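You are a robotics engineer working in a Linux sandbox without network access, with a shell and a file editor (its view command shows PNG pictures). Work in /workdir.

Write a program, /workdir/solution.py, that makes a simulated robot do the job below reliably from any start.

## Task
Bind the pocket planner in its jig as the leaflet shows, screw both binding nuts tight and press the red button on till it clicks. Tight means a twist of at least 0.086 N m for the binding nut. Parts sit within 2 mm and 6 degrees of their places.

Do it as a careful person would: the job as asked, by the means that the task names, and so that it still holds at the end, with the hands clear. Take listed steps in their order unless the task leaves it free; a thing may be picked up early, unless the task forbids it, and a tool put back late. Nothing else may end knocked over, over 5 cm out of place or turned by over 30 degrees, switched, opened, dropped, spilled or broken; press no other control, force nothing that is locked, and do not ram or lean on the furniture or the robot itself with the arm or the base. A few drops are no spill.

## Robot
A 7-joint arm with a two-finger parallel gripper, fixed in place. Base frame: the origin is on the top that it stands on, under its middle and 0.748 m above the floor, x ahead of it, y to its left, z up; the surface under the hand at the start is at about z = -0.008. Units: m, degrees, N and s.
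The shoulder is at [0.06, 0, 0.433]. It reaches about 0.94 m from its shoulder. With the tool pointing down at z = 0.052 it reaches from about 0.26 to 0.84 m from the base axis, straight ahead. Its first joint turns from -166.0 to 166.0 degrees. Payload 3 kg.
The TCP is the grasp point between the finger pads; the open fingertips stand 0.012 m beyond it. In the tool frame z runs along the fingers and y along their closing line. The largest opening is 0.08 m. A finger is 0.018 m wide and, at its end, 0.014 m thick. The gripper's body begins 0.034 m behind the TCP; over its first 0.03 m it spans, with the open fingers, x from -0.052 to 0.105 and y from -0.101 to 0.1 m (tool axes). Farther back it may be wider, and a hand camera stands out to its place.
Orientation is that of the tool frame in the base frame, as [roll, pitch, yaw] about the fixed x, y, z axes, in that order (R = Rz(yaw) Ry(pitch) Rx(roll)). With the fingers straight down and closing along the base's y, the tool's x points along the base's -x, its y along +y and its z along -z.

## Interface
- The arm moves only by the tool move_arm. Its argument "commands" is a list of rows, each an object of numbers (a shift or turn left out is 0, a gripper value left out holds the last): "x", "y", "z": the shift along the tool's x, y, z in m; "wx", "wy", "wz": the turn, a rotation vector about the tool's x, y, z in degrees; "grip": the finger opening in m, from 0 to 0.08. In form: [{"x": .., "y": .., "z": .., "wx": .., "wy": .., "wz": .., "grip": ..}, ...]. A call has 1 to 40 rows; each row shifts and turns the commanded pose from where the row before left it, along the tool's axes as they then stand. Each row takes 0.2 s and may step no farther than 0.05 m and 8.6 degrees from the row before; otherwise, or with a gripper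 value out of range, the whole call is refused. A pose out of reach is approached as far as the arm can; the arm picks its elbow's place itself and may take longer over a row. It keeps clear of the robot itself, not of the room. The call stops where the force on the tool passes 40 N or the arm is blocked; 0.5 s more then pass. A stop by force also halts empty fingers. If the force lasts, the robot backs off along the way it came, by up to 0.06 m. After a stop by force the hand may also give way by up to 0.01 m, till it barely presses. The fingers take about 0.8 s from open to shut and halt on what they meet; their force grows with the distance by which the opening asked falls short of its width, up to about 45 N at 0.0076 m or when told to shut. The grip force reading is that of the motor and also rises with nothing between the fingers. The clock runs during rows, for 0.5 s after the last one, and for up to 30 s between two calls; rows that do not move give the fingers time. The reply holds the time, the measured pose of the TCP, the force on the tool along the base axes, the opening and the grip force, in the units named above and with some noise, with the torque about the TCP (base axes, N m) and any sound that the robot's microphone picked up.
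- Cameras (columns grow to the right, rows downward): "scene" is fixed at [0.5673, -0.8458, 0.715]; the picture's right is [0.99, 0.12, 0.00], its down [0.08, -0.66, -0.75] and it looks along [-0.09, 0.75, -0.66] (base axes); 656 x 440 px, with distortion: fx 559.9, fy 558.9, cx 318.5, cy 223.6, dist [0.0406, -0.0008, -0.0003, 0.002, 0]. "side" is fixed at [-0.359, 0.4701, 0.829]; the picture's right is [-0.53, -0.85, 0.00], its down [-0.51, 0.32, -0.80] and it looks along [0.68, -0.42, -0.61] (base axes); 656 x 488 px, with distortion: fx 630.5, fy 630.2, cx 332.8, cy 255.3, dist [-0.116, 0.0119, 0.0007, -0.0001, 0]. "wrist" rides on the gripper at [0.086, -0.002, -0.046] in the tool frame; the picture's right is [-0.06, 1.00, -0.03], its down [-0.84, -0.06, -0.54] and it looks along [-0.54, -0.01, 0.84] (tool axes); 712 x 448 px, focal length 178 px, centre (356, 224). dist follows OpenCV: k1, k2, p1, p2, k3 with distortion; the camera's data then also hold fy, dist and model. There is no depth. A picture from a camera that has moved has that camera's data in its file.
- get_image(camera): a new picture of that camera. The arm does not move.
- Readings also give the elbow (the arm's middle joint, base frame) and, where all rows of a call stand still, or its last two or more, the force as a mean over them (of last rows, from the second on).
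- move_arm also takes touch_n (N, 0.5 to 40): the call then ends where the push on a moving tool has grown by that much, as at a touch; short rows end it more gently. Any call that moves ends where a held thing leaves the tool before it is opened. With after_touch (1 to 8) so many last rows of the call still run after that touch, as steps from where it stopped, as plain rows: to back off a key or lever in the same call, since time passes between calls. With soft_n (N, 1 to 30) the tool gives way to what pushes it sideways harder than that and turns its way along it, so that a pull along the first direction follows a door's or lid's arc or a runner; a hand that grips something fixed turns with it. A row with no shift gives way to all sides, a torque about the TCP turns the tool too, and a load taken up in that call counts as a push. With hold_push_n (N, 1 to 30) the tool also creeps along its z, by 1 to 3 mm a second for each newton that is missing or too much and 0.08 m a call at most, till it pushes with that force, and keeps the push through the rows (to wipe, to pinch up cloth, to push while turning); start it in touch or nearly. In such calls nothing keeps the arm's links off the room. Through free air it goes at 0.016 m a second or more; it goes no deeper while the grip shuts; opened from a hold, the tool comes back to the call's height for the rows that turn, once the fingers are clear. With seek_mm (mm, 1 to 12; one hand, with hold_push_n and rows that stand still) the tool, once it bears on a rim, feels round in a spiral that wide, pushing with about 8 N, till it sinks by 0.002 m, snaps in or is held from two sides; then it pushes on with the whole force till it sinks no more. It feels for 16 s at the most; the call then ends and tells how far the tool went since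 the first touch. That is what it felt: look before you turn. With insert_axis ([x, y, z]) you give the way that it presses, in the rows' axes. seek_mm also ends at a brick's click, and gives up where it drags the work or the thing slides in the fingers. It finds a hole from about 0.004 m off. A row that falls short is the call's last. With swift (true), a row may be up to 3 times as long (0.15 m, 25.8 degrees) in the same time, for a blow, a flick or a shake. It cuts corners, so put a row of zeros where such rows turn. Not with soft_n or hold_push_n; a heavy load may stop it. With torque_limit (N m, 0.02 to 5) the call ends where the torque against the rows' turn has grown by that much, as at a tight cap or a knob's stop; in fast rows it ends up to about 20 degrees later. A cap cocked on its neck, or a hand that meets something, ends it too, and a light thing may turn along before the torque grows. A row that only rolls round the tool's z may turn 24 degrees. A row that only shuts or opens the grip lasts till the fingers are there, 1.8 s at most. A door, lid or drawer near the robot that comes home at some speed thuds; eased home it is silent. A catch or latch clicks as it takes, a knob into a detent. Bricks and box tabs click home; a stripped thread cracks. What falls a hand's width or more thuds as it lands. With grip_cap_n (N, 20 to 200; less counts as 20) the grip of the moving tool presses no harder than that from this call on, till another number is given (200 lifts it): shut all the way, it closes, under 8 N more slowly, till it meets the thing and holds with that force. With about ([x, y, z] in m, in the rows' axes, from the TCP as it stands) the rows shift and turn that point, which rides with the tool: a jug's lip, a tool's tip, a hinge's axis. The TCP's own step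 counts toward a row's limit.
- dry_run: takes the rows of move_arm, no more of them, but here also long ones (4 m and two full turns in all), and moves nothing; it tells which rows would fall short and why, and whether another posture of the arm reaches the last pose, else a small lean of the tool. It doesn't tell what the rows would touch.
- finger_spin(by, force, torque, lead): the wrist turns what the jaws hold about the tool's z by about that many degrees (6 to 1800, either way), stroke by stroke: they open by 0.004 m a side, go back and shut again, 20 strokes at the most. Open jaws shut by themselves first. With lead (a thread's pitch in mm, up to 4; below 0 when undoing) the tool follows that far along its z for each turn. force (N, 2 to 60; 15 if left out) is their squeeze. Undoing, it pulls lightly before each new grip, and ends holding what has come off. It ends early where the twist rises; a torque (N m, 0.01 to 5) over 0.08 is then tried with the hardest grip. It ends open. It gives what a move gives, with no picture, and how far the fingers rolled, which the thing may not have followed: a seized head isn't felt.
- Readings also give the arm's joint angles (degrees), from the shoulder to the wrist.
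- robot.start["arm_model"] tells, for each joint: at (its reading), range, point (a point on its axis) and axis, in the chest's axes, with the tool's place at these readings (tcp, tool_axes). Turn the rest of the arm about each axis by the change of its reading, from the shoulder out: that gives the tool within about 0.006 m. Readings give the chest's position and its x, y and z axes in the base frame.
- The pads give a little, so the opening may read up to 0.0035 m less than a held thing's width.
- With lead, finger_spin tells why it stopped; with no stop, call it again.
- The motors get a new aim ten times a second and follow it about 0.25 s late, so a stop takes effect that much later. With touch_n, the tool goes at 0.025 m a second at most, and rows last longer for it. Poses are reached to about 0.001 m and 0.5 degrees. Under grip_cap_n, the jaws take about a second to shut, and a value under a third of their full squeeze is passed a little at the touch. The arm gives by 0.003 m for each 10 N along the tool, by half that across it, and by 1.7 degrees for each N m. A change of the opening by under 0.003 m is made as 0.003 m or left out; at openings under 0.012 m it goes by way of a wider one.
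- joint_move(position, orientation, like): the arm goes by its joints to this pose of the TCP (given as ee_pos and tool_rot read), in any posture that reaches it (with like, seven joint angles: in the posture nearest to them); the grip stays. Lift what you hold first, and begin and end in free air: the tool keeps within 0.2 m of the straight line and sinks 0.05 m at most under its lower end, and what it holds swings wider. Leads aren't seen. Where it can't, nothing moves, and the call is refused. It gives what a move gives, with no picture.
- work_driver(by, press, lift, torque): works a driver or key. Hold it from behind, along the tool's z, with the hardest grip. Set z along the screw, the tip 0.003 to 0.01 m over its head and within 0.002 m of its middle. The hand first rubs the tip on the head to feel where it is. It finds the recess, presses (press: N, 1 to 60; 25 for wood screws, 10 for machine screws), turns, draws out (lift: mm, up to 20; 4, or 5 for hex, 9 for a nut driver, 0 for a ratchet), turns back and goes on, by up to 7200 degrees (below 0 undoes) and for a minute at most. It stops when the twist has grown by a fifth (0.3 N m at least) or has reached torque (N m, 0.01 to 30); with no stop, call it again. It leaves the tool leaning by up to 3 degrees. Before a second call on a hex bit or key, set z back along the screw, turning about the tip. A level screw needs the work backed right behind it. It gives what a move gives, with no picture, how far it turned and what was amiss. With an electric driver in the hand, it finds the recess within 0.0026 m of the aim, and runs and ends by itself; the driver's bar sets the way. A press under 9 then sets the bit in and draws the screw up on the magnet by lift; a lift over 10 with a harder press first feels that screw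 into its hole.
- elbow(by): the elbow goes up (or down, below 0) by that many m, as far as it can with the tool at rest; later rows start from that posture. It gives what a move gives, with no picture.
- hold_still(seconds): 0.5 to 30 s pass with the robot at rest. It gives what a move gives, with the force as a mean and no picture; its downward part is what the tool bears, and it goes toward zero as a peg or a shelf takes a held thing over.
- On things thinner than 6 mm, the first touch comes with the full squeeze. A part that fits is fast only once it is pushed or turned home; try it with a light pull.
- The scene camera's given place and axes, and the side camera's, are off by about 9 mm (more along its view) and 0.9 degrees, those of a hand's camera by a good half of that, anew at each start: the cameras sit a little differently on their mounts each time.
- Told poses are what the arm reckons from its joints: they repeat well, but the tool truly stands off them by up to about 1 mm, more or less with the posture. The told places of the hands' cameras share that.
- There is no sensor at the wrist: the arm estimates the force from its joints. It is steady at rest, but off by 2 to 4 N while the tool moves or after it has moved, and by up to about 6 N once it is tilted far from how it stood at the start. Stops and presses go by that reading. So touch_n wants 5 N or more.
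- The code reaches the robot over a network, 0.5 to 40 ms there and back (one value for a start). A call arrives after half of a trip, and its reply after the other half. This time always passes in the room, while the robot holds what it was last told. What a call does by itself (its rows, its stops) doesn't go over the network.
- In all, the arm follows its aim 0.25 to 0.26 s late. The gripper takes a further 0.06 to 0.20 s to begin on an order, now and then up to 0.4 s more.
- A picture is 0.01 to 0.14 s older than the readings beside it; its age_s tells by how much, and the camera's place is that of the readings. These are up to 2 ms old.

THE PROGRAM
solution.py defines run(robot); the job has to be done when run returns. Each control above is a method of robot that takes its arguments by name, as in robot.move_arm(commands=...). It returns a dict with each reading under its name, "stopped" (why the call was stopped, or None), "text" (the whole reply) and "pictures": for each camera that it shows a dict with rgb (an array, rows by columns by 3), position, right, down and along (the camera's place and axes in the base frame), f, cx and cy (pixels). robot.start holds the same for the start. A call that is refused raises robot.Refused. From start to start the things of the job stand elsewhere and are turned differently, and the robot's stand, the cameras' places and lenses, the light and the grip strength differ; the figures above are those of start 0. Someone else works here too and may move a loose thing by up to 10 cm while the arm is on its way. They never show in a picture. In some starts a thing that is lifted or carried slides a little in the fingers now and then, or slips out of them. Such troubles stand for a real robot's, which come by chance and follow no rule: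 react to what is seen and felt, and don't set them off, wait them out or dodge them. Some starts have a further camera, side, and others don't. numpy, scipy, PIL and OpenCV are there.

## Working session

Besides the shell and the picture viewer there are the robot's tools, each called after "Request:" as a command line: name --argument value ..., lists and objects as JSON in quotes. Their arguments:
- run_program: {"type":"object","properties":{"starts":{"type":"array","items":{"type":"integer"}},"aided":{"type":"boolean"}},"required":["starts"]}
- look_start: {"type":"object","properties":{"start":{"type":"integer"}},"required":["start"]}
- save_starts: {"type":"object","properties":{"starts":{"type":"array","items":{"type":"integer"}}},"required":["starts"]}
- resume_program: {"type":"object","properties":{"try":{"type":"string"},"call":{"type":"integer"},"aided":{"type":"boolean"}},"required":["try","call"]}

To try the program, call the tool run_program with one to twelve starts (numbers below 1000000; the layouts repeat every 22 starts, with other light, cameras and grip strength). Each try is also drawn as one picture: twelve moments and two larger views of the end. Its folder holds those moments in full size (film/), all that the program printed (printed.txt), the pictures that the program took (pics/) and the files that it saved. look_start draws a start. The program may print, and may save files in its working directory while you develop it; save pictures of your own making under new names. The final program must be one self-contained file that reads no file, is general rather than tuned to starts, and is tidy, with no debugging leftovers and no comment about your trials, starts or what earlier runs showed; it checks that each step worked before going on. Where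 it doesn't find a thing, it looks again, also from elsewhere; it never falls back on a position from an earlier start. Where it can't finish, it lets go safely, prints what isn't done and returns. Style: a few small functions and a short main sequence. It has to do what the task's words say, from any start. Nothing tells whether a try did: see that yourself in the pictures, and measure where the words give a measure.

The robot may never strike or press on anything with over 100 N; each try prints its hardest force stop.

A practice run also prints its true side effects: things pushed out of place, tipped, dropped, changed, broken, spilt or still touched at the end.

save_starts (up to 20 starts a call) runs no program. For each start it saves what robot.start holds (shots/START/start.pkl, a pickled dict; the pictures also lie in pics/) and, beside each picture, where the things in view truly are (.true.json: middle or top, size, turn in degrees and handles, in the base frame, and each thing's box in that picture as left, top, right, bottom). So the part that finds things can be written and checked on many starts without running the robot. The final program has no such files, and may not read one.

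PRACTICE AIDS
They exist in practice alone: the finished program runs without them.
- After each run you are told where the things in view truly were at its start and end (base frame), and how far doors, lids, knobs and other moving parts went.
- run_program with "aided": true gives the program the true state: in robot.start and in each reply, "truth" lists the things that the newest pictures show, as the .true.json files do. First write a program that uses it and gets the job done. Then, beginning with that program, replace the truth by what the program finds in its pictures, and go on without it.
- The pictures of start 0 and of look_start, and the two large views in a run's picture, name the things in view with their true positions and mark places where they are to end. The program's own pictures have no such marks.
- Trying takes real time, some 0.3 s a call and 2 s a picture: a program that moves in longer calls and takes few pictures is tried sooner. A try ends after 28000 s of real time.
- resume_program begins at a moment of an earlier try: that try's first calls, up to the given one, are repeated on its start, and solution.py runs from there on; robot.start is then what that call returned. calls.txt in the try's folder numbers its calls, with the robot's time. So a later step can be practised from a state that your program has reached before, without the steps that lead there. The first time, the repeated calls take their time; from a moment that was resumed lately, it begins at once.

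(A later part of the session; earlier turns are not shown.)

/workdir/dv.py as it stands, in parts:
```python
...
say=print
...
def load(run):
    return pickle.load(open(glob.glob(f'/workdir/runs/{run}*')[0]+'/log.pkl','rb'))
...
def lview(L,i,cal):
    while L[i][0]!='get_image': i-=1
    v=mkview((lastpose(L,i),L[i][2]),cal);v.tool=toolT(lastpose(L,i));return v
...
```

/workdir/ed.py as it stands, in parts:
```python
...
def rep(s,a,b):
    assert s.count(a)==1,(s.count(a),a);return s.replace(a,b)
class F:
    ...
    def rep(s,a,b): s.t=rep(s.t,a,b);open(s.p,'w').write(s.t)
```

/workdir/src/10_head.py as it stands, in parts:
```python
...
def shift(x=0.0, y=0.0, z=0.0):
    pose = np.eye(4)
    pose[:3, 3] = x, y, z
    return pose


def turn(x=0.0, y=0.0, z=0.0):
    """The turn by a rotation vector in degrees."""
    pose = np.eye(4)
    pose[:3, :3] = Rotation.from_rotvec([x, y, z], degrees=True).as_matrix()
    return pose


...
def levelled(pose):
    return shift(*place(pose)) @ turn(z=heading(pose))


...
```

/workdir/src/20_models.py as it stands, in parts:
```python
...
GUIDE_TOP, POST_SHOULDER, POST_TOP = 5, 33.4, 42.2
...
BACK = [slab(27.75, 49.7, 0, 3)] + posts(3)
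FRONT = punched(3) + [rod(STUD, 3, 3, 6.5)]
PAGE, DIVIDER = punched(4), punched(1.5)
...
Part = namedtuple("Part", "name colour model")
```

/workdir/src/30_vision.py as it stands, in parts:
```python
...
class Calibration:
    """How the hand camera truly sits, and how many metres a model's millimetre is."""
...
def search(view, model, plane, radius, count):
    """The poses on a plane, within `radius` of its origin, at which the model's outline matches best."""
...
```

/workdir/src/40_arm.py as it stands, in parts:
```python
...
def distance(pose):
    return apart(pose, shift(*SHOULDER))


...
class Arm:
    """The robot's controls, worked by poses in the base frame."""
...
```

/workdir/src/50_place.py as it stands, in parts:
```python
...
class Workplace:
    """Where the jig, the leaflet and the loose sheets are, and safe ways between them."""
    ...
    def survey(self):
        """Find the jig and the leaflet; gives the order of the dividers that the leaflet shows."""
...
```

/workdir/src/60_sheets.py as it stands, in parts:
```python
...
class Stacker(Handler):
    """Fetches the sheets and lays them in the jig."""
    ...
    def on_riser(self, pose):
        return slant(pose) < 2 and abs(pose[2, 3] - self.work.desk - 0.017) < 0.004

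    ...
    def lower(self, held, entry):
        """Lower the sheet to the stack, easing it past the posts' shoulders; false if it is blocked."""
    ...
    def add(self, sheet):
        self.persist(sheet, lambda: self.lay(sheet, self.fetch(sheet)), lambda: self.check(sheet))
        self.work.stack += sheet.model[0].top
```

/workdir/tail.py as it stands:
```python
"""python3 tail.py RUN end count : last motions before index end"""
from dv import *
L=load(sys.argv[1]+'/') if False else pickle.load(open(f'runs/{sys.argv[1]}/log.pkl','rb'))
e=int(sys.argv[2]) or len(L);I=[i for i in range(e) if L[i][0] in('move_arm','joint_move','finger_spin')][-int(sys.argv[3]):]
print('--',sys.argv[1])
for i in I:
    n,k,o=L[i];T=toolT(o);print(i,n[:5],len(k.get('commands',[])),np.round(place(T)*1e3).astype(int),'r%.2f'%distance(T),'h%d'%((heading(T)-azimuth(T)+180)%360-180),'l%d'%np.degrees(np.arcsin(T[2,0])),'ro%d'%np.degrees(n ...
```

```bash
cd /workdir; cat dv.py ed.py sm.sh lg.sh mkres.py pics.py; cat tmp/t.py
```

```text
"""offline helpers: loads src/*.py into this namespace"""
import glob,pickle,time,sys,json,os
for _f in sorted(glob.glob('/workdir/src/[0-8]*.py')): exec(compile(open(_f).read(),_f,'exec'))
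say=print
np.set_printoptions(suppress=True,linewidth=200,precision=3)
def toolT(r):
    T=shift(*r['ee_pos']);T[:3,:3]=Rotation.from_euler('xyz',r['tool_rot'],degrees=True).as_matrix();return T
def hblocks(T,w):
    B=[[(x,s*(w/2+y),z) for x in(-.0095,.0095) for y,z in((0,.012),(.014,.012),(0,-.04),(.028,-.04))] for s in(1,-1)]
    B.append(list(product((-.03,.02),(-.1,.1),(-.033,-.04))))
    return [apply(T,b) for b in B]
def mkview(l,cal): return View(l[1]['pictures']['wrist'],cal,hblocks(toolT(l[0]),l[0]['opening']))
def overlay(v,items,k=2,box=None):
    im=cv2.resize(v.rgb[...,::-1],None,fx=k,fy=k,interpolation=cv2.INTER_CUBIC);U=[]
    for model,pose in items:
        P,Dn,db,nu=model_edges(v,model,pose)
        if not len(P): continue
        _,off,_=find_edges(v,P,Dn,1.5)
        for u,o,d in zip(v.pixels(P),off,db):
            U.append(u);cv2.circle(im,tuple(np.round(((u+.5)*k-.5)*16).astype(int)),12,(0,255,0) if abs(o)<.9+d else (255,0,255),-1,cv2.LINE_AA,4)
    if box:
        c=(np.min(U,0)+np.max(U,0))/2*k if U else np.array(im.shape[1::-1])/2
        im=cv2.getRectSubPix(im,box,tuple(np.round(c)+.5))
    return im
def sheet(ims,cols,out='tmp/a.png'):
    h=max(i.shape[0] for i in ims);w=max(i.shape[1] for i in ims)
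    ims=[np.pad(i,((0,h-i.shape[0]),(0,w-i.shape[1]),(0,0))) for i in ims];ims+=[ims[0]*0]*(-len(ims)%cols)
    cv2.imwrite(out,np.vstack([np.hstack(ims[i:i+cols]) for i in range(0,len(ims),cols)]))
def load(run):
    return pickle.load(open(glob.glob(f'/workdir/runs/{run}*')[0]+'/log.pkl','rb'))
def lastpose(L,i):
    while 'ee_pos' not in L[i][2] or L[i][0]=='dry_run': i-=1
    return L[i][2]
def lview(L,i,cal):
    while L[i][0]!='get_image': i-=1
    v=mkview((lastpose(L,i),L[i][2]),cal);v.tool=toolT(lastpose(L,i));return v
def err(a,b):
    d=inv(b)@a; return np.r_[place(d)*1e3,rotvec(d)].round(2)
def state(run):
    st=eval([l for l in open(glob.glob(f'/workdir/runs/{run}*')[0]+'/log.txt') if 'STATE' in l][0].split('STATE ')[1])
    c=Calibration();c.mount=np.array(st[3]);c.mm=st[4];return c,np.array(st[0])
def crop(v,p,k=5,w=56):
    u=v.pixels(np.array(p));im=cv2.resize(v.rgb[...,::-1],None,fx=k,fy=k,interpolation=cv2.INTER_CUBIC)
    return cv2.getRectSubPix(im,(w*k,w*k),tuple(np.round(u*k)+.5))
def cut(s,a,b,new):
    i=s.index(a);j=s.index(b,i) if b else len(s);return s[:i]+new+s[j:]
def rep(s,a,b):
    assert s.count(a)==1,(s.count(a),a);return s.replace(a,b)
class F:
    def __init__(s,n):
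        import glob;s.p=glob.glob(f'/workdir/src/{n}*')[0];s.t=open(s.p).read()
    def cut(s,a,b,new): s.t=cut(s.t,a,b,new);open(s.p,'w').write(s.t)
    def rep(s,a,b): s.t=rep(s.t,a,b);open(s.p,'w').write(s.t)
#!/bin/sh
# short summary of a run's logs
for d in runs/$1*; do echo "--- $d: sheets $(grep -c '\] ==' $d/log.txt), calls $(tail -1 $d/calls.txt | cut -c1-30)"; grep -E 'TROUBLE|untangle|Trouble:|Error|left the tool|SOUND|STATE|DONE|Refused' $d/log.txt | cut -c1-${2:-130} | head -${3:-8}; done
#!/bin/sh
# lg.sh RUN from to [width]
awk -v a=$2 -v b=$3 '{n=substr($1,2)+0} /^\[/ && n>=a && n<=b' runs/$1/log.txt | grep -vE 'settle|as much as|  jig |lined|check' | sed -E 's/ +/ /g; s/(side|offset|lean|roll|skew)=//g' | cut -c1-${4:-140}
"""python3 mkres.py RUN exp.py : build solution.py that restores the STATE of RUN"""
import sys,glob
st=[l for l in open(f'runs/{sys.argv[1]}/log.txt') if 'STATE' in l][0].split('STATE ')[1]
src=''.join(open(f).read() for f in sorted(glob.glob('src/[0-8]*.py')))
src+=f'''
def restore(robot):
    work = Workplace(Arm(robot)); stacker = Stacker(work)
    st = {st}
    work.jig, work.leaflet, work.seat, work.arm.calibration.mount = map(np.array, st[:4])
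    work.arm.calibration.mm, work.stack = st[4:6]
    return work, stacker
'''
open('solution.py','w').write(src+open(sys.argv[2]).read()+open('logwrap.py').read())
from dv import *
L=load(sys.argv[1]);idx=[int(a) for a in sys.argv[2:]] or [i for i in range(len(L)) if L[i][0]=='get_image'][:6]
print(idx);sheet([lview(L,i,Calibration()).rgb[...,::-1] for i in idx],2)
from dv import *
L=load('015_start14')
import re
txt=open('runs/015_start14/log.txt').read();print([l for l in txt.split('\n') if ' cal ' in l][0][:150])
m=re.search(r'cal (\S+) \[(.*?)\] \[(.*?)\] \[(.*?)\]',txt);g=[np.array(x.split(),float) for x in m.groups()]
class A: calibration=Calibration()
c=A.calibration;c.mm=g[0][0]/1e3;c.mount=shift(*g[2]/1e3)@turn(*g[3])
w=Workplace(A);w.jig=shift(*g[1]/1e3);st=Stacker(w)
v=lview(L,81,c);e=shift(*L[77][2]['ee_pos'][:2],w.desk+.02);t=time.time()
p=st.recognise(v,Part('p','page',PAGE),e);print(time.time()-t,place(e),place(p),slant(p))
print([(t['centre'],t['tilt']) for t in L[81][2]['truth'] if t['name']=='page block'])
```

```bash
cd /workdir && python3 - <<'E'
from ed import F
f=F('60')
f.rep("""                if neat:
                    return held
""","""                if neat:
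                    free = self.spare + [levelled(pose)] * int(self.on_riser(pose))
                    self.spare = sorted(free, key=lambda riser: abs(distance(riser) - 0.5))[:3]
                    return held
""")
E
cat > src/90_main.py <<'E'
def run(robot):
    work = Workplace(Arm(robot))
    order = work.survey()
    stacker = Stacker(work)
    sheets = [Part("back cover", "cover", BACK)]
    for colour in order:
        sheets += [Part("page block", "page", PAGE), Part(f"{colour} divider", colour, DIVIDER)]
    for sheet in sheets + [Part("front cover", "cover", FRONT)]:
        stacker.add(sheet)
    say('STATE', repr([a.tolist() for a in (work.jig, work.leaflet, work.seat, work.arm.calibration.mount)] + [float(work.mm), work.stack]))


E
time python3 - < tmp/t.py; ls runs; ls runs/023_start14 runs/023_start14/film
```

```text
[22] cal 0.9219 [396.94 370.6   19.5 ] [-0.15 -4.78  5.23] [-0.11 -0.05 -0.02] [0.97 0.98 0.98 0.97 0.97 0.95 0.14 0.24 0.03 0.23 0.15 0.18]
    recognise 0 [(170, 65, 20)]
0.837773323059082 [0.396 0.371 0.014] [0.328 0.362 0.007] 20.36920908560314
[([0.052, 0.385, 0.012], 0), ([0.328, 0.362, 0.009], 20), ([0.742, 0.301, 0.012], 0), ([0.069, 0.245, 0.012], 0), ([0.163, 0.254, 0.012], 0)]
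003_start15
004_start15
005_start0
005_start13
005_start17
005_start19
005_start20
005_start4
005_start6
005_start9
006_start15
007_start15
008_start15
009_start15
010_start15
010_start16
011_start14
011_start15
011_start16
011_start9
012_start14
012_start16
012_start9
013_start14
014_start11
015_start14
015_start19
015_start9
016_start9
017_start9
018_start9
019_start19
020_start38
020_start39
020_start41
020_start42
020_start43
020_start48
020_start49
020_start50
020_start52
020_start63
021_start20
022_start20
023_start14
024_start14
025_start0
025_start1
025_start11
025_start12
025_start17
025_start2
025_start20
025_start21
025_start4
025_start6
026_start20
runs/023_start14:
calls.txt
film
film.png
log.pkl
log.txt
pics
printed.txt
solution.py

runs/023_start14/film:
00_0s.png
01_32s.png
02_84s.png
03_106s.png
04_135s.png
05_173s.png
06_245s.png
07_307s.png
08_383s.png
09_476s.png
10_661s.png
11_742s.png
real	0m1.503s
user	0m1.434s
sys	0m0.142s
```

View /workdir/start0/pics/000_side.png

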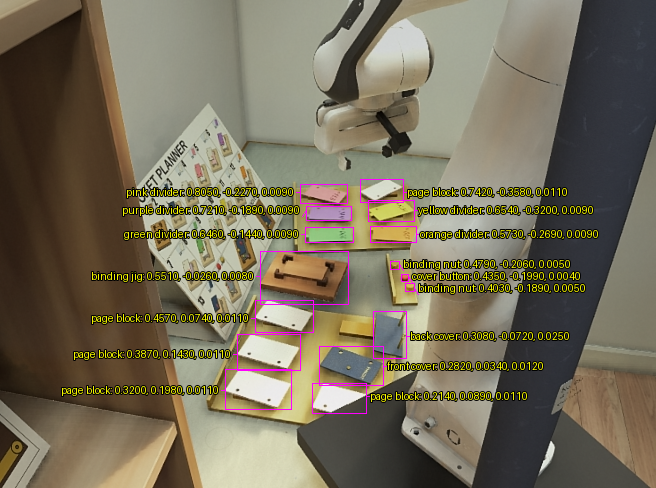

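```bash
cd /workdir && sed -e "s/015_start14/025_start1/g" -e "s/lview(L,81,c)/lview(L,80,c)/" -e "s/L\[81\]/L[80]/" -e "s/e=shift(\*L\[77\]\[2\]\['ee_pos'\]\[:2\],w.desk+.02)/e=level_at(w.jig,w.desk+.03)/" tmp/t.py > tmp/t2.py; python3 - < tmp/t2.py; ./lg.sh 025_start1 60 90
```

```text
[22] cal 1.028 [ 523.82 -124.03   23.2 ] [ 4.31  2.92 -7.01] [-0.25  0.07  0.09] [0.96 0.99 0.94 0.97 0.98 0.95 0.06 0.08 0.08 0.06 0.07 0.02]
    recognise 45 []
[62] == page block
[66] recognise [(0, 100, 100), (80, 100, 100)]
[68] plan Grasp(-90, 0, 0, 0, 0) r 0.3792 tilt [0.5 0.23] z 16.35
[73] hover [ 0.2 0.24 -0.83 -0.41 0.26 0.11] 0.9836 0.7869
[77] STOP move_arm stopped in row 25: the held thing left the tool; the commanded pose is now the measured one [3.3, -0.8, 0.6]
[77] TROUBLE it slipped out of the fingers
[81] == yellow divider
[85] recognise [(0, 100, 100)]
[87] plan Grasp(-90, 0, 0, 0, 0) r 0.6039 tilt [-0.13 -0.32] z 16.38Traceback (most recent call last):
  File "<stdin>", line 10, in <module>
  File "/workdir/src/10_head.py", line 42, in place
    return pose[:3, 3]
           ~~~~^^^^^^^
TypeError: 'NoneType' object is not subscriptable
```

```bash
cd /workdir && cat > tmp/t3.py <<'E'
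from dv import *
L=load('025_start1')
import re
txt=open('runs/025_start1/log.txt').read()
m=re.search(r'cal (\S+) \[(.*?)\] \[(.*?)\] \[(.*?)\]',txt);g=[np.array(x.split(),float) for x in m.groups()]
class A: calibration=Calibration()
c=A.calibration;c.mm=g[0][0]/1e3;c.mount=shift(*g[2]/1e3)@turn(*g[3])
w=Workplace(A);w.jig=shift(*g[1]/1e3);st=Stacker(w)
v=lview(L,80,c)
print([t for t in L[80][2]['truth'] if t['name']=='page block' and t['tilt']>5], w.desk)
sheet([cv2.resize(v.rgb[...,::-1],None,fx=2,fy=2,interpolation=cv2.INTER_CUBIC)],1)
E
python3 - < tmp/t3.py
```

```text
[] -0.005584000000000002
```

View /workdir/tmp/a.png

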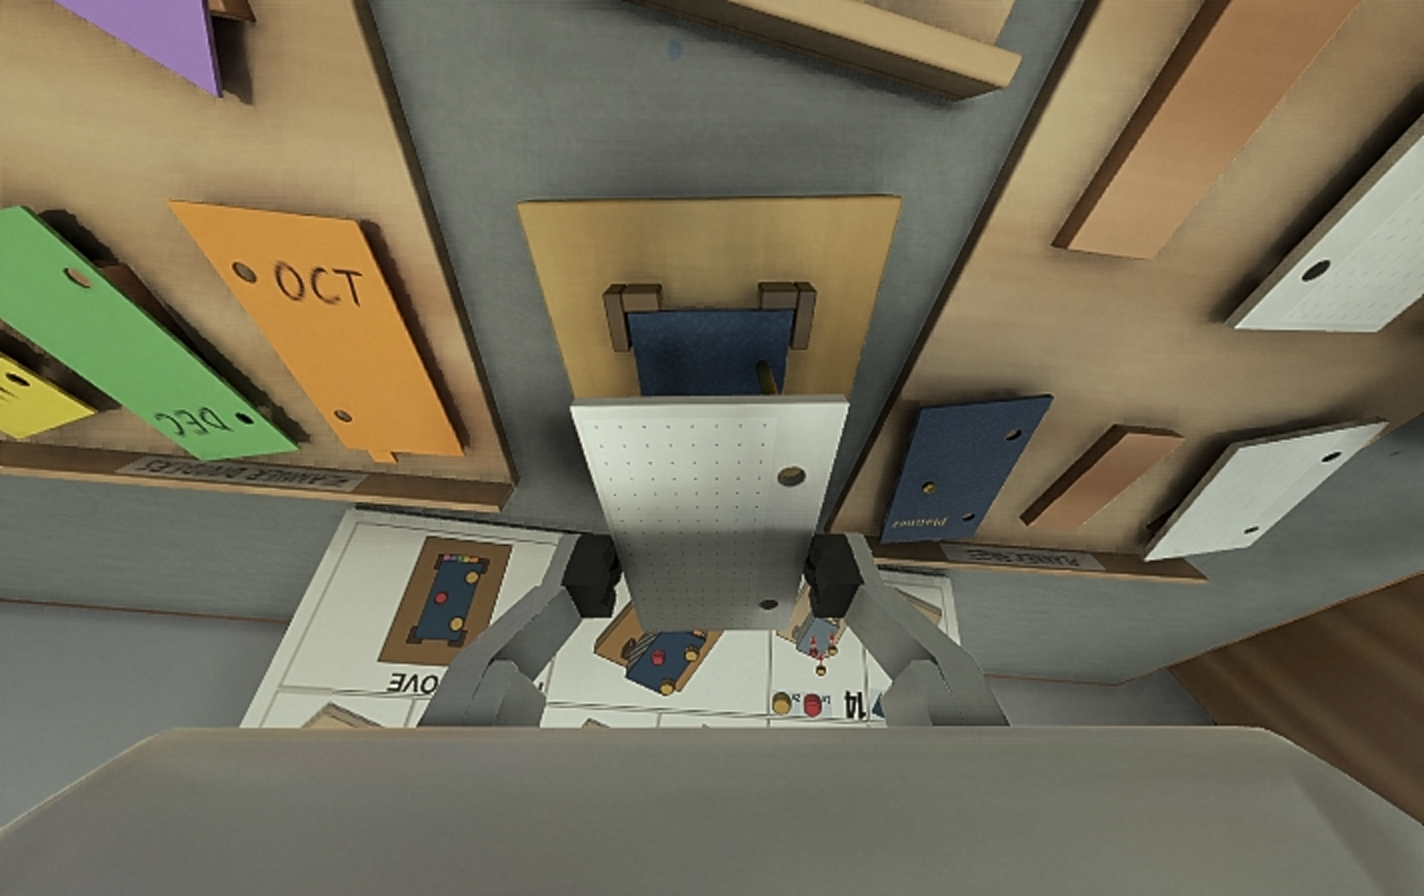

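```bash
cd /workdir && python3 tail.py 025_start1 86 14; grep -n check runs/025_start1/log.txt | head; python3 - <<'E'
from dv import *
L=load('025_start1')
for i in range(72,86):
    if L[i][0]=='get_image': print(i,[(t['centre'],t['tilt']) for t in L[i][2]['truth'] if t['name']=='page block'])
E
```

```text
-- 025_start1
63 joint 0 [483  31 180] r0.42 h-179 l12 ro0 [17, 14, -12, 143, 5, 35, -4] o65 
64 move_ 4 [484  31 116] r0.42 h-179 l12 ro0 [15, 25, -9, 141, 9, 27, -6] o65 
68 move_ 1 [484  31 116] r0.42 h-179 l12 ro0 [15, 25, -9, 141, 9, 27, -6] o65 
69 move_ 2 [483  31 180] r0.42 h179 l11 ro0 [17, 14, -12, 143, 5, 35, -3] o65 
70 joint 0 [438  28 180] r0.38 h14 l0 ro0 [-13, 6, 16, 159, -6, 15, -191] o65 
71 move_ 5 [438  28  64] r0.38 h27 l0 ro0 [0, 32, -2, 151, -25, -2, -188] o65 
73 move_ 3 [438  28  35] r0.38 h27 l0 ro0 [3, 38, -4, 149, -26, -7, -186] o65 
74 move_ 11 [438  28  23] r0.38 h27 l0 ro0 [4, 40, -5, 147, -26, -8, -186] o65 
75 move_ 1 [438  28  23] r0.38 h27 l0 ro0 [4, 40, -5, 147, -26, -8, -186] o57 
76 move_ 27 [ 521 -119   98] r0.48 h-119 l0 ro0 [8, 32, -16, 136, 35, 15, -86] o20 row 25: the held thing left the to
79 move_ 5 [558 -95 123] r0.51 h-129 l12 ro0 [28, 36, -33, 128, 21, 32, -61] o0 
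81 move_ 2 [558 -95 180] r0.51 h-128 l11 ro0 [32, 28, -39, 130, 15, 37, -58] o0 
82 joint 0 [ 668 -228  180] r0.65 h-179 l12 ro0 [-19, 42, -2, 92, 2, 58, -1] o0 
83 move_ 4 [ 668 -228  108] r0.65 h-179 l12 ro0 [-19, 51, -2, 89, 2, 52, -2] o0 
29:[62]     check [-0.04 -0.28  0.7  -0.2  -0.02  0.34] 0.9035 0.7818 [0.34 1.  ] posts [-0.12 -0.09  0.24] 0.8269 0.8305
37:[81]     check [ 0.1  -0.26 -3.   -0.75  1.48  0.29] 0.6803 0.2083 [0.32 0.92] posts [-0.93  0.24  1.8 ] 0.3333 0.4688
67:[117]     check [ 0.26 -0.46  2.26  0.02 -2.17 -0.44] 0.9672 0.7708 [0.13 0.94] posts [ 0.06 -0.15  0.25] 0.6512 0.5738
90:[153]     check [ 0.17 -0.54  2.22 -0.2  -1.87 -0.44] 0.9672 0.7292 [0.24 0.84] posts [-0.09 -0.12  0.29] 0.5135 0.5873
110:[186]     check [ 0.09 -0.15  2.98 -1.1  -1.68 -0.38] 0.9426 0.5625 [0.1  0.92] posts [-0.05  0.48  0.15] 0.7297 0.5593
121:[214]     check [-0.86 -0.6  -2.12 -0.2  -2.33 -0.22] 0.9672 0.7292 [0.06 0.9 ] posts [-0.59  0.01  0.2 ] 0.5405 0.6
129:[235]     check [-0.85 -0.61 -2.15 -0.1  -1.48 -0.13] 0.9344 0.7292 [0.05 0.9 ] posts [-0.47 -0.09  0.1 ] 0.7188 0.4833
137:[256]     check [-0.81 -0.64 -2.42  0.33 -2.32 -0.11] 0.9672 0.6458 [0.07 0.91] posts [-0.53  0.02  0.25] 0.5152 0.5902
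145:[277]     check [-0.8  -0.58 -2.4  -0.19 -1.98 -0.13] 0.9836 0.6875 [0.08 0.91] posts [-0.57 -0.07  0.22] 0.4595 0.6167
153:[298]     check [-0.86 -0.58 -2.33 -0.26 -1.18 -0.21] 0.9754 0.7292 [0.05 0.89] posts [-0.57 -0.01  0.17] 0.6667 0.5
75 [([0.17, 0.285, 0.017], 0), ([0.258, 0.299, 0.017], 0), ([0.822, 0.207, 0.017], 0), ([0.19, 0.142, 0.017], 0), ([0.276, 0.158, 0.017], 0)]
80 [([0.17, 0.285, 0.017], 0), ([0.477, 0.302, 0.089], 0), ([0.822, 0.207, 0.017], 0), ([0.19, 0.142, 0.017], 0), ([0.276, 0.158, 0.017], 0)]
83 [([0.17, 0.285, 0.017], 0), ([0.477, 0.303, 0.076], 0), ([0.822, 0.207, 0.017], 0), ([0.19, 0.142, 0.017], 0), ([0.276, 0.158, 0.017], 0)]
85 [([0.17, 0.285, 0.017], 0), ([0.478, 0.303, 0.032], 0), ([0.822, 0.207, 0.017], 0), ([0.19, 0.142, 0.017], 0), ([0.276, 0.158, 0.017], 0)]
```

```bash
cd /workdir && sed -i "s#glob.glob(f'/workdir/runs/{run}\*')\[0\]#sorted(glob.glob(f'/workdir/runs/{run}*'))[0]#g" dv.py && python3 - < tmp/t2.py; python3 - < tmp/t3.py
```

```text
[22] cal 1.028 [ 523.82 -124.03   23.2 ] [ 4.31  2.92 -7.01] [-0.25  0.07  0.09] [0.96 0.99 0.94 0.97 0.98 0.95 0.06 0.08 0.08 0.06 0.07 0.02]
    recognise 13 [(180, 5, 50)]
6.503486633300781 [ 0.524 -0.124  0.024] [ 0.528 -0.119  0.049] 50.02755303203688
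[([0.34, 0.17, 0.012], 0), ([0.384, 0.092, 0.012], 0), ([0.629, -0.431, 0.012], 0), ([0.227, 0.094, 0.012], 0), ([0.529, -0.121, 0.049], 50)]
[{'name': 'page block', 'centre': [0.529, -0.121, 0.049], 'size': [0.058, 0.103, 0.004], 'yaw': -45.0, 'tilt': 50, 'foot_top_z': [0.026, 0.072]}] -0.005584000000000002
```

View /workdir/tmp/a.png

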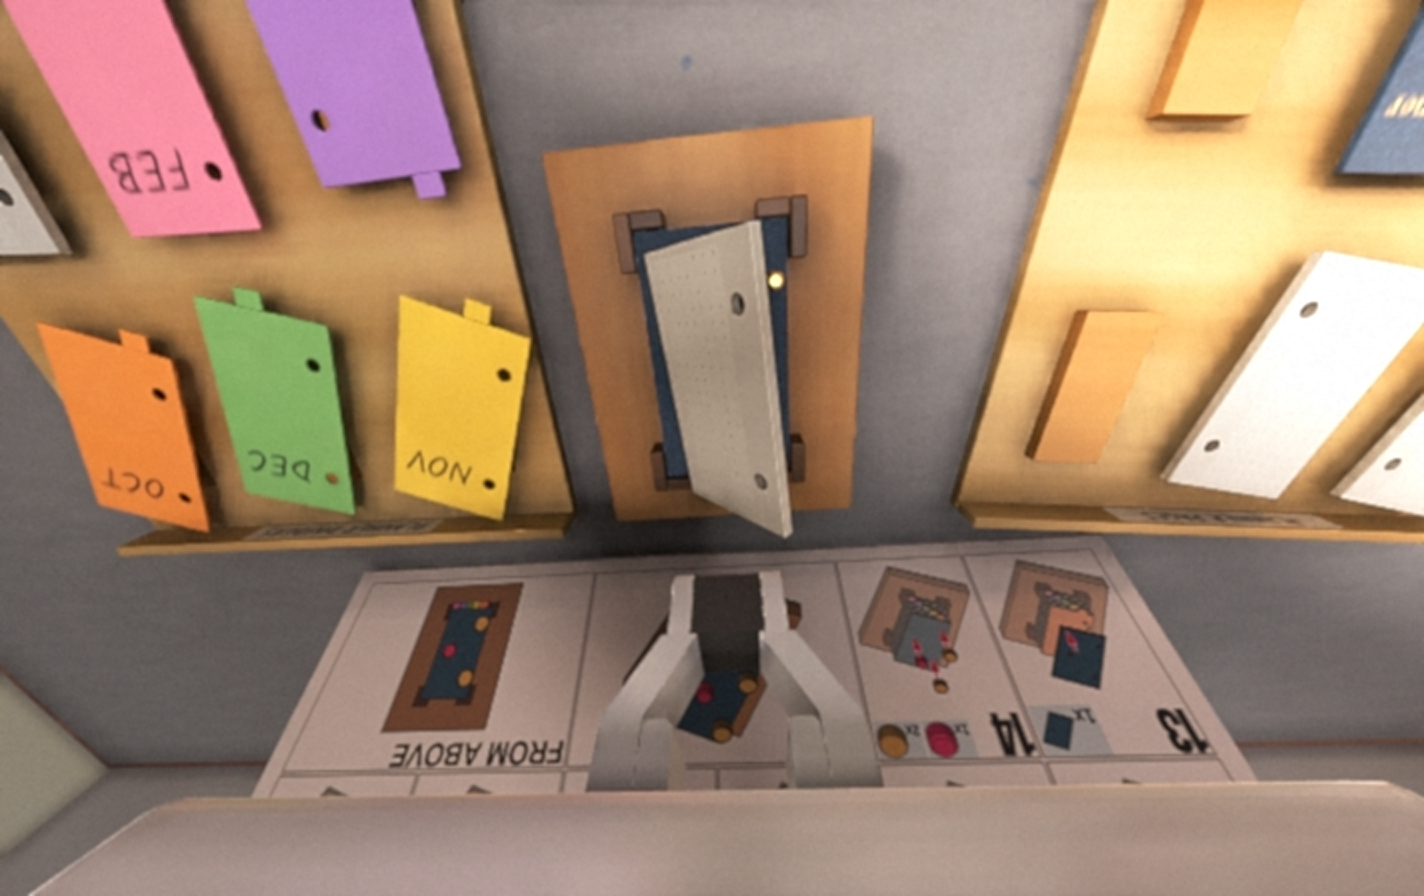

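```bash
cd /workdir && grep -vE 'settle' runs/025_start20/log.txt | sed -E 's/ +/ /g' | cut -c1-150 | sed -n '1,70p'
```

```text
[1] work 17
[6] jig [ 4.79 -0.82 4.23 0.04] 0.9773 0.8907
[9] STOP move_arm stopped in row 29: the force on the tool changed by as much as was asked; the commanded pose now lies on the row's line, as far alon
[21] cal 0.9763 [323.39 321.94 27.9 ] [-4.6 -0.83 10.64] [-0.26 -0.04 -0.02] [0.98 0.97 0.97 0.99 0.98 0.92 0.09 0.18 0.21 0.28 0.09 0.33]
[30] leaflet 293 (np.float64(-83.42804884837126), np.float64(30.03491577765633), array([-0.04, -0.13, 0.03]))
[30] read 0.365 [0 1 2 3 4]
[30] stock 12 [('cover', 94, 87, 0.3), ('cover', 87, 50, 0.28), ('page', 99, 100, 0.17), ('page', 96, 100, 0.17), ('page', 97, 100, 0.18), ('page', 96
[30] == back cover
[34] recognise [(5, 80, 50), (5, 85, 50), (5, 90, 50), (5, 90, 80), (5, 95, 70)]
[36] plan Grasp(side=90, offset=0, lean=0, roll=0, skew=0) r 0.4733 tilt [ 0.14 10.54] z 9.753
[41] hover [-0.46 -1.02 -1.11 0.01 0.13 0.04] 0.9806 0.7384
[46] held [-0.66 0.25 -0.17 -0.02 -0.17 0.16] 0.9279 0.71
[46] jig [-0.35 -0.18 0. -0.07] 0.931 0.7574
[49] held [ 0.08 0.61 0.15 -0.08 0.25 -0.02] 0.8288 0.7129
[49] jig [ 0.76 -0.23 0. 179.87] 0.6959 0.4667
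[49] lined [-0.74 1.09 -0.16 -0.09 0.14 0.28]
[55] held [-0.27 -0.67 -0.5 -0.02 -0.15 0.17] 0.7679 0.6571
[55] jig [-0.16 0.75 0. 0.14] 0.7008 0.3864
[55] lined [ 0.01 -1.86 -0.76 -0.12 -0.01 0.32]
[57] held [ 0.19 -0.08 0.47 0.04 0.06 -0.05] 0.8214 0.7912
[57] jig [ -0.38 -0.56 0. -179.91] 0.8476 0.7812
[57] lined [ 0.56 0.73 -0.19 -0.07 -0.05 -0.33]
[60] held [ 0.15 0.09 0.02 0.16 -0.12 -0.05] 0.8125 0.6442
[60] jig [ 0.51 0.55 0. -0.14] 0.728 0.3953
[60] lined [-0.05 -0.41 -0.08 0.18 -0.07 0.26]
[61] STOP move_arm stopped in row 9: the force on the tool changed by as much as was asked; the commanded pose now lies on the row's line, as far alon
[61] lower left 1.326 height 1.755
[62] held [ 0.19 2.02 0.54 2.03 0.62 -0.31] 0.7615 0.5179
[62] down [-0.75 1.98 2.27 2.41 0.56 -0.15]
[66] held [ 0.13 -0.17 -0.17 -0.02 -0.17 0.14] 0.7407 0.6036
[66] jig [-0.05 -0.51 0. 0.06] 0.6981 0.6667
[66] lined [ 0.06 0.38 -0.28 0.19 -0.02 0.04]
[67] STOP move_arm stopped in row 8: the force on the tool changed by as much as was asked; the commanded pose now lies on the row's line, as far alon
[67] lower left 1.391 height 1.838
[68] held [-0.23 -1.93 0.05 -2.84 -0.33 0.19] 0.7857 0.7952
[68] down [-0.28 -1.38 1.84 -2.85 -0.25 0.22]
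[73] held [-0.25 0.67 0.3 -0.14 0.18 0.03] 0.8288 0.825
[73] jig [ -0.22 0.55 0. 179.92] 0.7177 0.3947
[73] lined [ 0.05 0.05 0.18 -0.19 0.23 0.33]
[74] STOP move_arm stopped in row 7: the force on the tool changed by as much as was asked; the commanded pose now lies on the row's line, as far alon
[74] lower left 3.545 height 4.06
[78] held [ 0.34 1. 0.03 0.44 0.16 -0.16] 0.8273 0.631
[78] jig [ 0.25 -0.14 0. -179.95] 0.712 0.4375
[78] lined [ 0.35 1.1 0.31 0.55 -0.01 -0.38]
[81] held [ 0.06 -0.04 0.05 -0.01 -0.01 0.01] 0.7364 0.6071
[81] jig [ -0.12 -0.24 0. -179.97] 0.68 0.375
[81] lined [-0.12 0.09 0.13 -0.16 -0.02 0.1 ]
[82] STOP move_arm stopped in row 9: the force on the tool changed by as much as was asked; the commanded pose now lies on the row's line, as far alon
[82] lower left 1.613 height 1.855
[83] held [-0.13 -2.03 -0.04 -2.47 -0.4 0.12] 0.8839 0.7568
[83] down [-0.6 -2.12 1.78 -2.84 -0.32 0.23]
[90] held [-0.32 0.27 0.19 -0.01 0.09 -0. ] 0.8036 0.8873
[90] jig [ -0.05 0.23 0. -179.97] 0.6935 0.3514
[90] lined [-0.39 0.88 0.5 -0.05 0.07 0.2 ]
[92] held [ 0.23 0.37 0.09 -0.12 0.22 -0.1 ] 0.9369 0.9155
[92] jig [ 0. -0.19 0. -0. ] 0.7097 0.5
[92] lined [ 0.41 0.32 0.09 -0.17 0.29 0.1 ]
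[98] held [-0.06 0.17 -0.23 -0.04 -0.05 0.05] 0.875 0.7808
[98] jig [ 0.22 -0.12 0. -0.02] 0.7016 0.5789
[98] lined [-0.03 0.38 -0.54 0.09 -0.06 0.15]
[99] STOP move_arm stopped in row 6: the force on the tool changed by as much as was asked; the commanded pose now lies on the row's line, as far alon
[99] lower left 3.645 height 4.35
[103] held [-0.11 0.07 0.25 -0.04 -0.09 -0.01] 0.9196 0.7887
[103] jig [-0.05 0.39 0. 0.06] 0.712 0.525
[103] lined [ 0.01 -0.06 -0.3 -0.36 0.05 0.09]
[104] STOP move_arm stopped in row 7: the force on the tool changed by as much as was asked; the commanded pose now lies on the row's line, as far alo
[104] lower left 3.65 height 4.593
[108] held [0.18 0.99 0.24 0.17 0.06 0.09] 0.8407 0.5634
[108] jig [-0.01 -0.34 0. -0.02] 0.704 0.6562
[108] lined [ 0.46 1.21 0.04 0.11 -0.29 0.18]
```

```bash
cd /workdir && for d in runs/025_* runs/020_* runs/015_* runs/023_* runs/021_*; do echo "$d: $(awk '/== page block/{exit} /lower left|down |check|tamp/' $d/log.txt | sed -E 's/ +/ /g; s/^\[[0-9]+\]//; s/posts.*//; s/lower left ([-0-9.]+) height ([-0-9.]+)/L\2/' | cut -c1-48 | head -7 | tr '\n' '|')"; done
```

```text
runs/025_start0:  check [-0.1 -0.19 2.48 -0.4 2.3 2.39] 0.4865 0.| check [-0.03 0. 3.66 0.82 2.54 2.02] 0.5179 0.1| self.persist(sheet, lambda: self.lay(sheet, sel| self.persist(sheet, lambda: self.lay(sheet, sel| File "solution.py", line 1031, in check|
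runs/025_start1:  L0.686| down [ 0.34 -0.05 0.56 0.04 -0.1 0.15]| check [-0.04 -0.28 0.7 -0.2 -0.02 0.34] 0.9035 |
runs/025_start11:  L-0.1085| down [-0.4 0.73 -0.17 0.23 0.07 -0.37]| check [-0.23 0.34 1.05 -0.1 -0.06 -0.15] 0.8559|
runs/025_start12:  L4.516| L0.216| down [-0.54 -0.64 0.35 -0.04 0.36 0.16]| check [-0.27 -0.27 1.26 -0.09 -0.08 0.16] 0.945|
runs/025_start17:  L0.3699| down [-0.28 -0.05 -0.18 -0.33 -0.03 0.05]| check [-0.25 -0.64 0.72 -0.3 0.13 -0.01] 0.9107|
runs/025_start2:  L0.4784| down [-0.08 -0.31 0.91 0.16 -0.29 -0.04]| check [ 0.03 0.33 0.72 -0.26 -0.05 0.07] 0.8839|
runs/025_start20:  L1.755| down [-0.75 1.98 2.27 2.41 0.56 -0.15]| L1.838| down [-0.28 -1.38 1.84 -2.85 -0.25 0.22]| L4.06| L1.855| down [-0.6 -2.12 1.78 -2.84 -0.32 0.23]|
runs/025_start21:  L0.115| down [ 0.36 -0.06 0.03 -0.22 0.07 -0.2 ]| check [-0.12 0.13 0.63 -0.07 0.1 -0.14] 0.9464 |
runs/025_start4:  check [ 0.4 0.82 1.83 1.47 0.4 -1.09] 0.3964 0.| L-0.08309| down [-0.28 -0.29 0.14 -0.02 0.23 0.3 ]| check [-0.31 -0.46 0.9 -0.14 -0.04 0.13] 0.955 |
runs/025_start6:  L0.6553| down [ 0.23 -0.56 0.6 -0.03 0.1 -0.23]| check [ 0.04 -0.5 1.03 -0.27 -0.07 -0.2 ] 0.892|
runs/020_start38: 
runs/020_start39: 
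runs/020_start41: 
runs/020_start42: 
runs/020_start43: 
runs/020_start48: 
runs/020_start49: 
runs/020_start50: 
runs/020_start52: 
runs/020_start63: 
runs/015_start14:  lower left 0.2345 depth 3.499| down [ 0.25 -0.04 0.81 0.11 0.33 0.2 ]| check [-0.25 0.36 0.9 -0.4 0.22 0.1 ] 0.9464 0.|
runs/015_start19:  lower left 1.211 depth 2.872| down [-0.19 0.95 2.21 3.07 0.04 -0.35]| lower left -0.2064 depth 4.518| down [-0.05 0.4 -0.03 0.24 -0.01 0.18]| check [-0.15 0.35 0.67 -0.26 0.15 0.09] 0.9292 |
runs/015_start9:  lower left 1.364 depth 2.59| down [ 0.89 -0.17 2.43 2.64 0.06 -0.08]| lower left 0.4147 depth 3.112| down [-0.37 0.01 1.41 -0.25 0.01 0.07]| check [-0.83 0.6 0.53 0.13 0.06 -0.16] 0.9636 0|
runs/023_start14:  L0.3536| down [ 0.23 0.32 0.78 -0.41 0.03 0.21]| check [ 0.33 -0.15 1.28 -0.38 -0.09 0.26] 0.928|
runs/021_start20: 
```

```bash
cd /workdir && cat runs/02[35]_*/log.txt runs/015_*/log.txt runs/026*/log.txt | grep -E '^\[[0-9]+\] +check' | python3 -c "
import sys,re,numpy as np
R=[]
for l in sys.stdin:
    m=re.search(r'check \[(.*?)\] (\S+) (\S+)',l)
    R.append([*map(float,m[1].split()),float(m[2]),float(m[3])])
R=np.array(R);np.set_printoptions(suppress=True,precision=2,linewidth=150);print(len(R))
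print(R[np.argsort(R[:,6]+R[:,7])][:28]);print(np.percentile(R,[5,25,50,75,95],axis=0))
"
```

```text
128
[[ 0.4   0.82  1.83  1.47  0.4  -1.09  0.4   0.12]
 [-0.03  0.    3.66  0.82  2.54  2.02  0.52  0.15]
 [-0.1  -0.19  2.48 -0.4   2.3   2.39  0.49  0.19]
 [ 0.1  -0.26 -3.   -0.75  1.48  0.29  0.68  0.21]
 [ 1.03 -0.89 -1.55 -1.02  0.77 -0.03  0.9   0.25]
 [ 0.43  0.74  1.61 -0.46  3.34  0.01  0.93  0.28]
 [ 0.36  0.58  1.68 -0.55  3.55  0.03  0.97  0.36]
 [-0.03  0.23 -0.41  0.37  0.32 -0.16  0.98  0.35]
 [ 0.18  0.88  1.84 -0.77  3.63 -0.13  0.95  0.42]
 [-0.62  0.39  0.93 -0.49  0.83  0.44  0.99  0.39]
 [ 0.09 -0.23 -3.5   0.24  0.35  0.3   0.9   0.54]
 [-0.87  0.76  1.44  0.23  3.88 -0.03  0.98  0.5 ]
 [ 0.06  0.21  1.78 -2.05 -0.11  0.08  0.97  0.52]
 [ 0.09 -0.15  2.98 -1.1  -1.68 -0.38  0.94  0.56]
 [-0.15  0.35  0.67 -0.26  0.15  0.09  0.93  0.59]
 [-0.23  0.34  1.05 -0.1  -0.06 -0.15  0.86  0.68]
 [ 0.06 -0.32  1.61  0.74  0.67 -0.23  0.98  0.58]
 [ 0.22 -0.31  1.53  0.9   0.37 -0.68  1.    0.58]
 [-0.61  0.85  2.72 -0.92  4.18  0.42  0.96  0.62]
 [ 0.04 -0.5   1.03 -0.27 -0.07 -0.2   0.89  0.7 ]
 [-0.81 -0.64 -2.42  0.33 -2.32 -0.11  0.97  0.65]
 [ 0.03  0.33  0.72 -0.26 -0.05  0.07  0.88  0.73]
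 [ 0.05 -0.04  1.7   1.67  0.74  0.07  0.99  0.62]
 [-0.12  0.13  0.63 -0.07  0.1  -0.14  0.95  0.7 ]
 [-0.41 -0.28 -2.97  0.19  0.68  0.23  1.    0.65]
 [-0.25 -0.64  0.72 -0.3   0.13 -0.01  0.91  0.75]
 [-0.81 -0.63 -2.46 -0.17 -1.95 -0.19  0.98  0.69]
 [-0.07  0.66  2.98 -0.53 -0.6  -0.11  0.98  0.69]]
[[-0.81 -0.61 -3.24 -1.09 -1.61 -0.43  0.9   0.35]
 [-0.28 -0.24  0.34 -0.3  -0.08 -0.16  0.97  0.71]
 [-0.03  0.    0.92 -0.13  0.14 -0.06  0.99  0.75]
 [ 0.19  0.34  1.39  0.03  0.4   0.09  1.    0.79]
 [ 0.7   0.69  2.25  0.98  2.01  0.36  1.    0.85]]
```

```bash
cd /workdir && python3 - <<'E'
from ed import F
f=F('60')
f.rep("if found.body < 0.6 or colour != sheet.colour","if found.body < 0.78 or colour != sheet.colour")
f.rep('''    def lower(self, held, entry):
        """Lower the sheet to the stack, easing it past the posts' shoulders; false if it is blocked."""''','''    def lower(self, held):
        """Lower the sheet to the stack, easing it past the guides and the posts' shoulders; false if it is blocked."""''')
f.rep('''            if left < 0.0023 and height < POST_SHOULDER - 1.1:
                return True
            if height > entry - 4:''','''            if left < (0.0023 if work.stack else 0.0008) and height < POST_SHOULDER - 1.1:
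                return True
            if height > POST_TOP - 4:''')
f.rep("if self.lower(held, entry):","if self.lower(held):")
E
python3 - <<'E'
from dv import *
ims=[]
for r in '021_start20','023_start14':
    L=load(r);idx=[i for i in range(len(L)) if L[i][0]=='get_image'][-7:]
    print(r,idx,[(t['name'],t['centre'],t['tilt']) for t in L[idx[0]][2]['truth'] if t['name'] in('binding nut','cover button')])
    ims+=[lview(L,i,Calibration()).rgb[...,::-1] for i in idx[:2]]
sheet(ims,2)
E
```

```text
021_start20 [33, 35, 38, 43, 46, 49, 52] [('binding nut', [0.16, 0.346, 0.014], 0), ('binding nut', [0.164, 0.23, 0.014], 0), ('cover button', [0.172, 0.268, 0.013], 0)]
023_start14 [555, 557, 562, 566, 570, 574, 578] [('binding nut', [0.364, 0.222, 0.007], 0), ('binding nut', [0.455, 0.224, 0.007], 0), ('cover button', [0.399, 0.218, 0.006], 0)]
```

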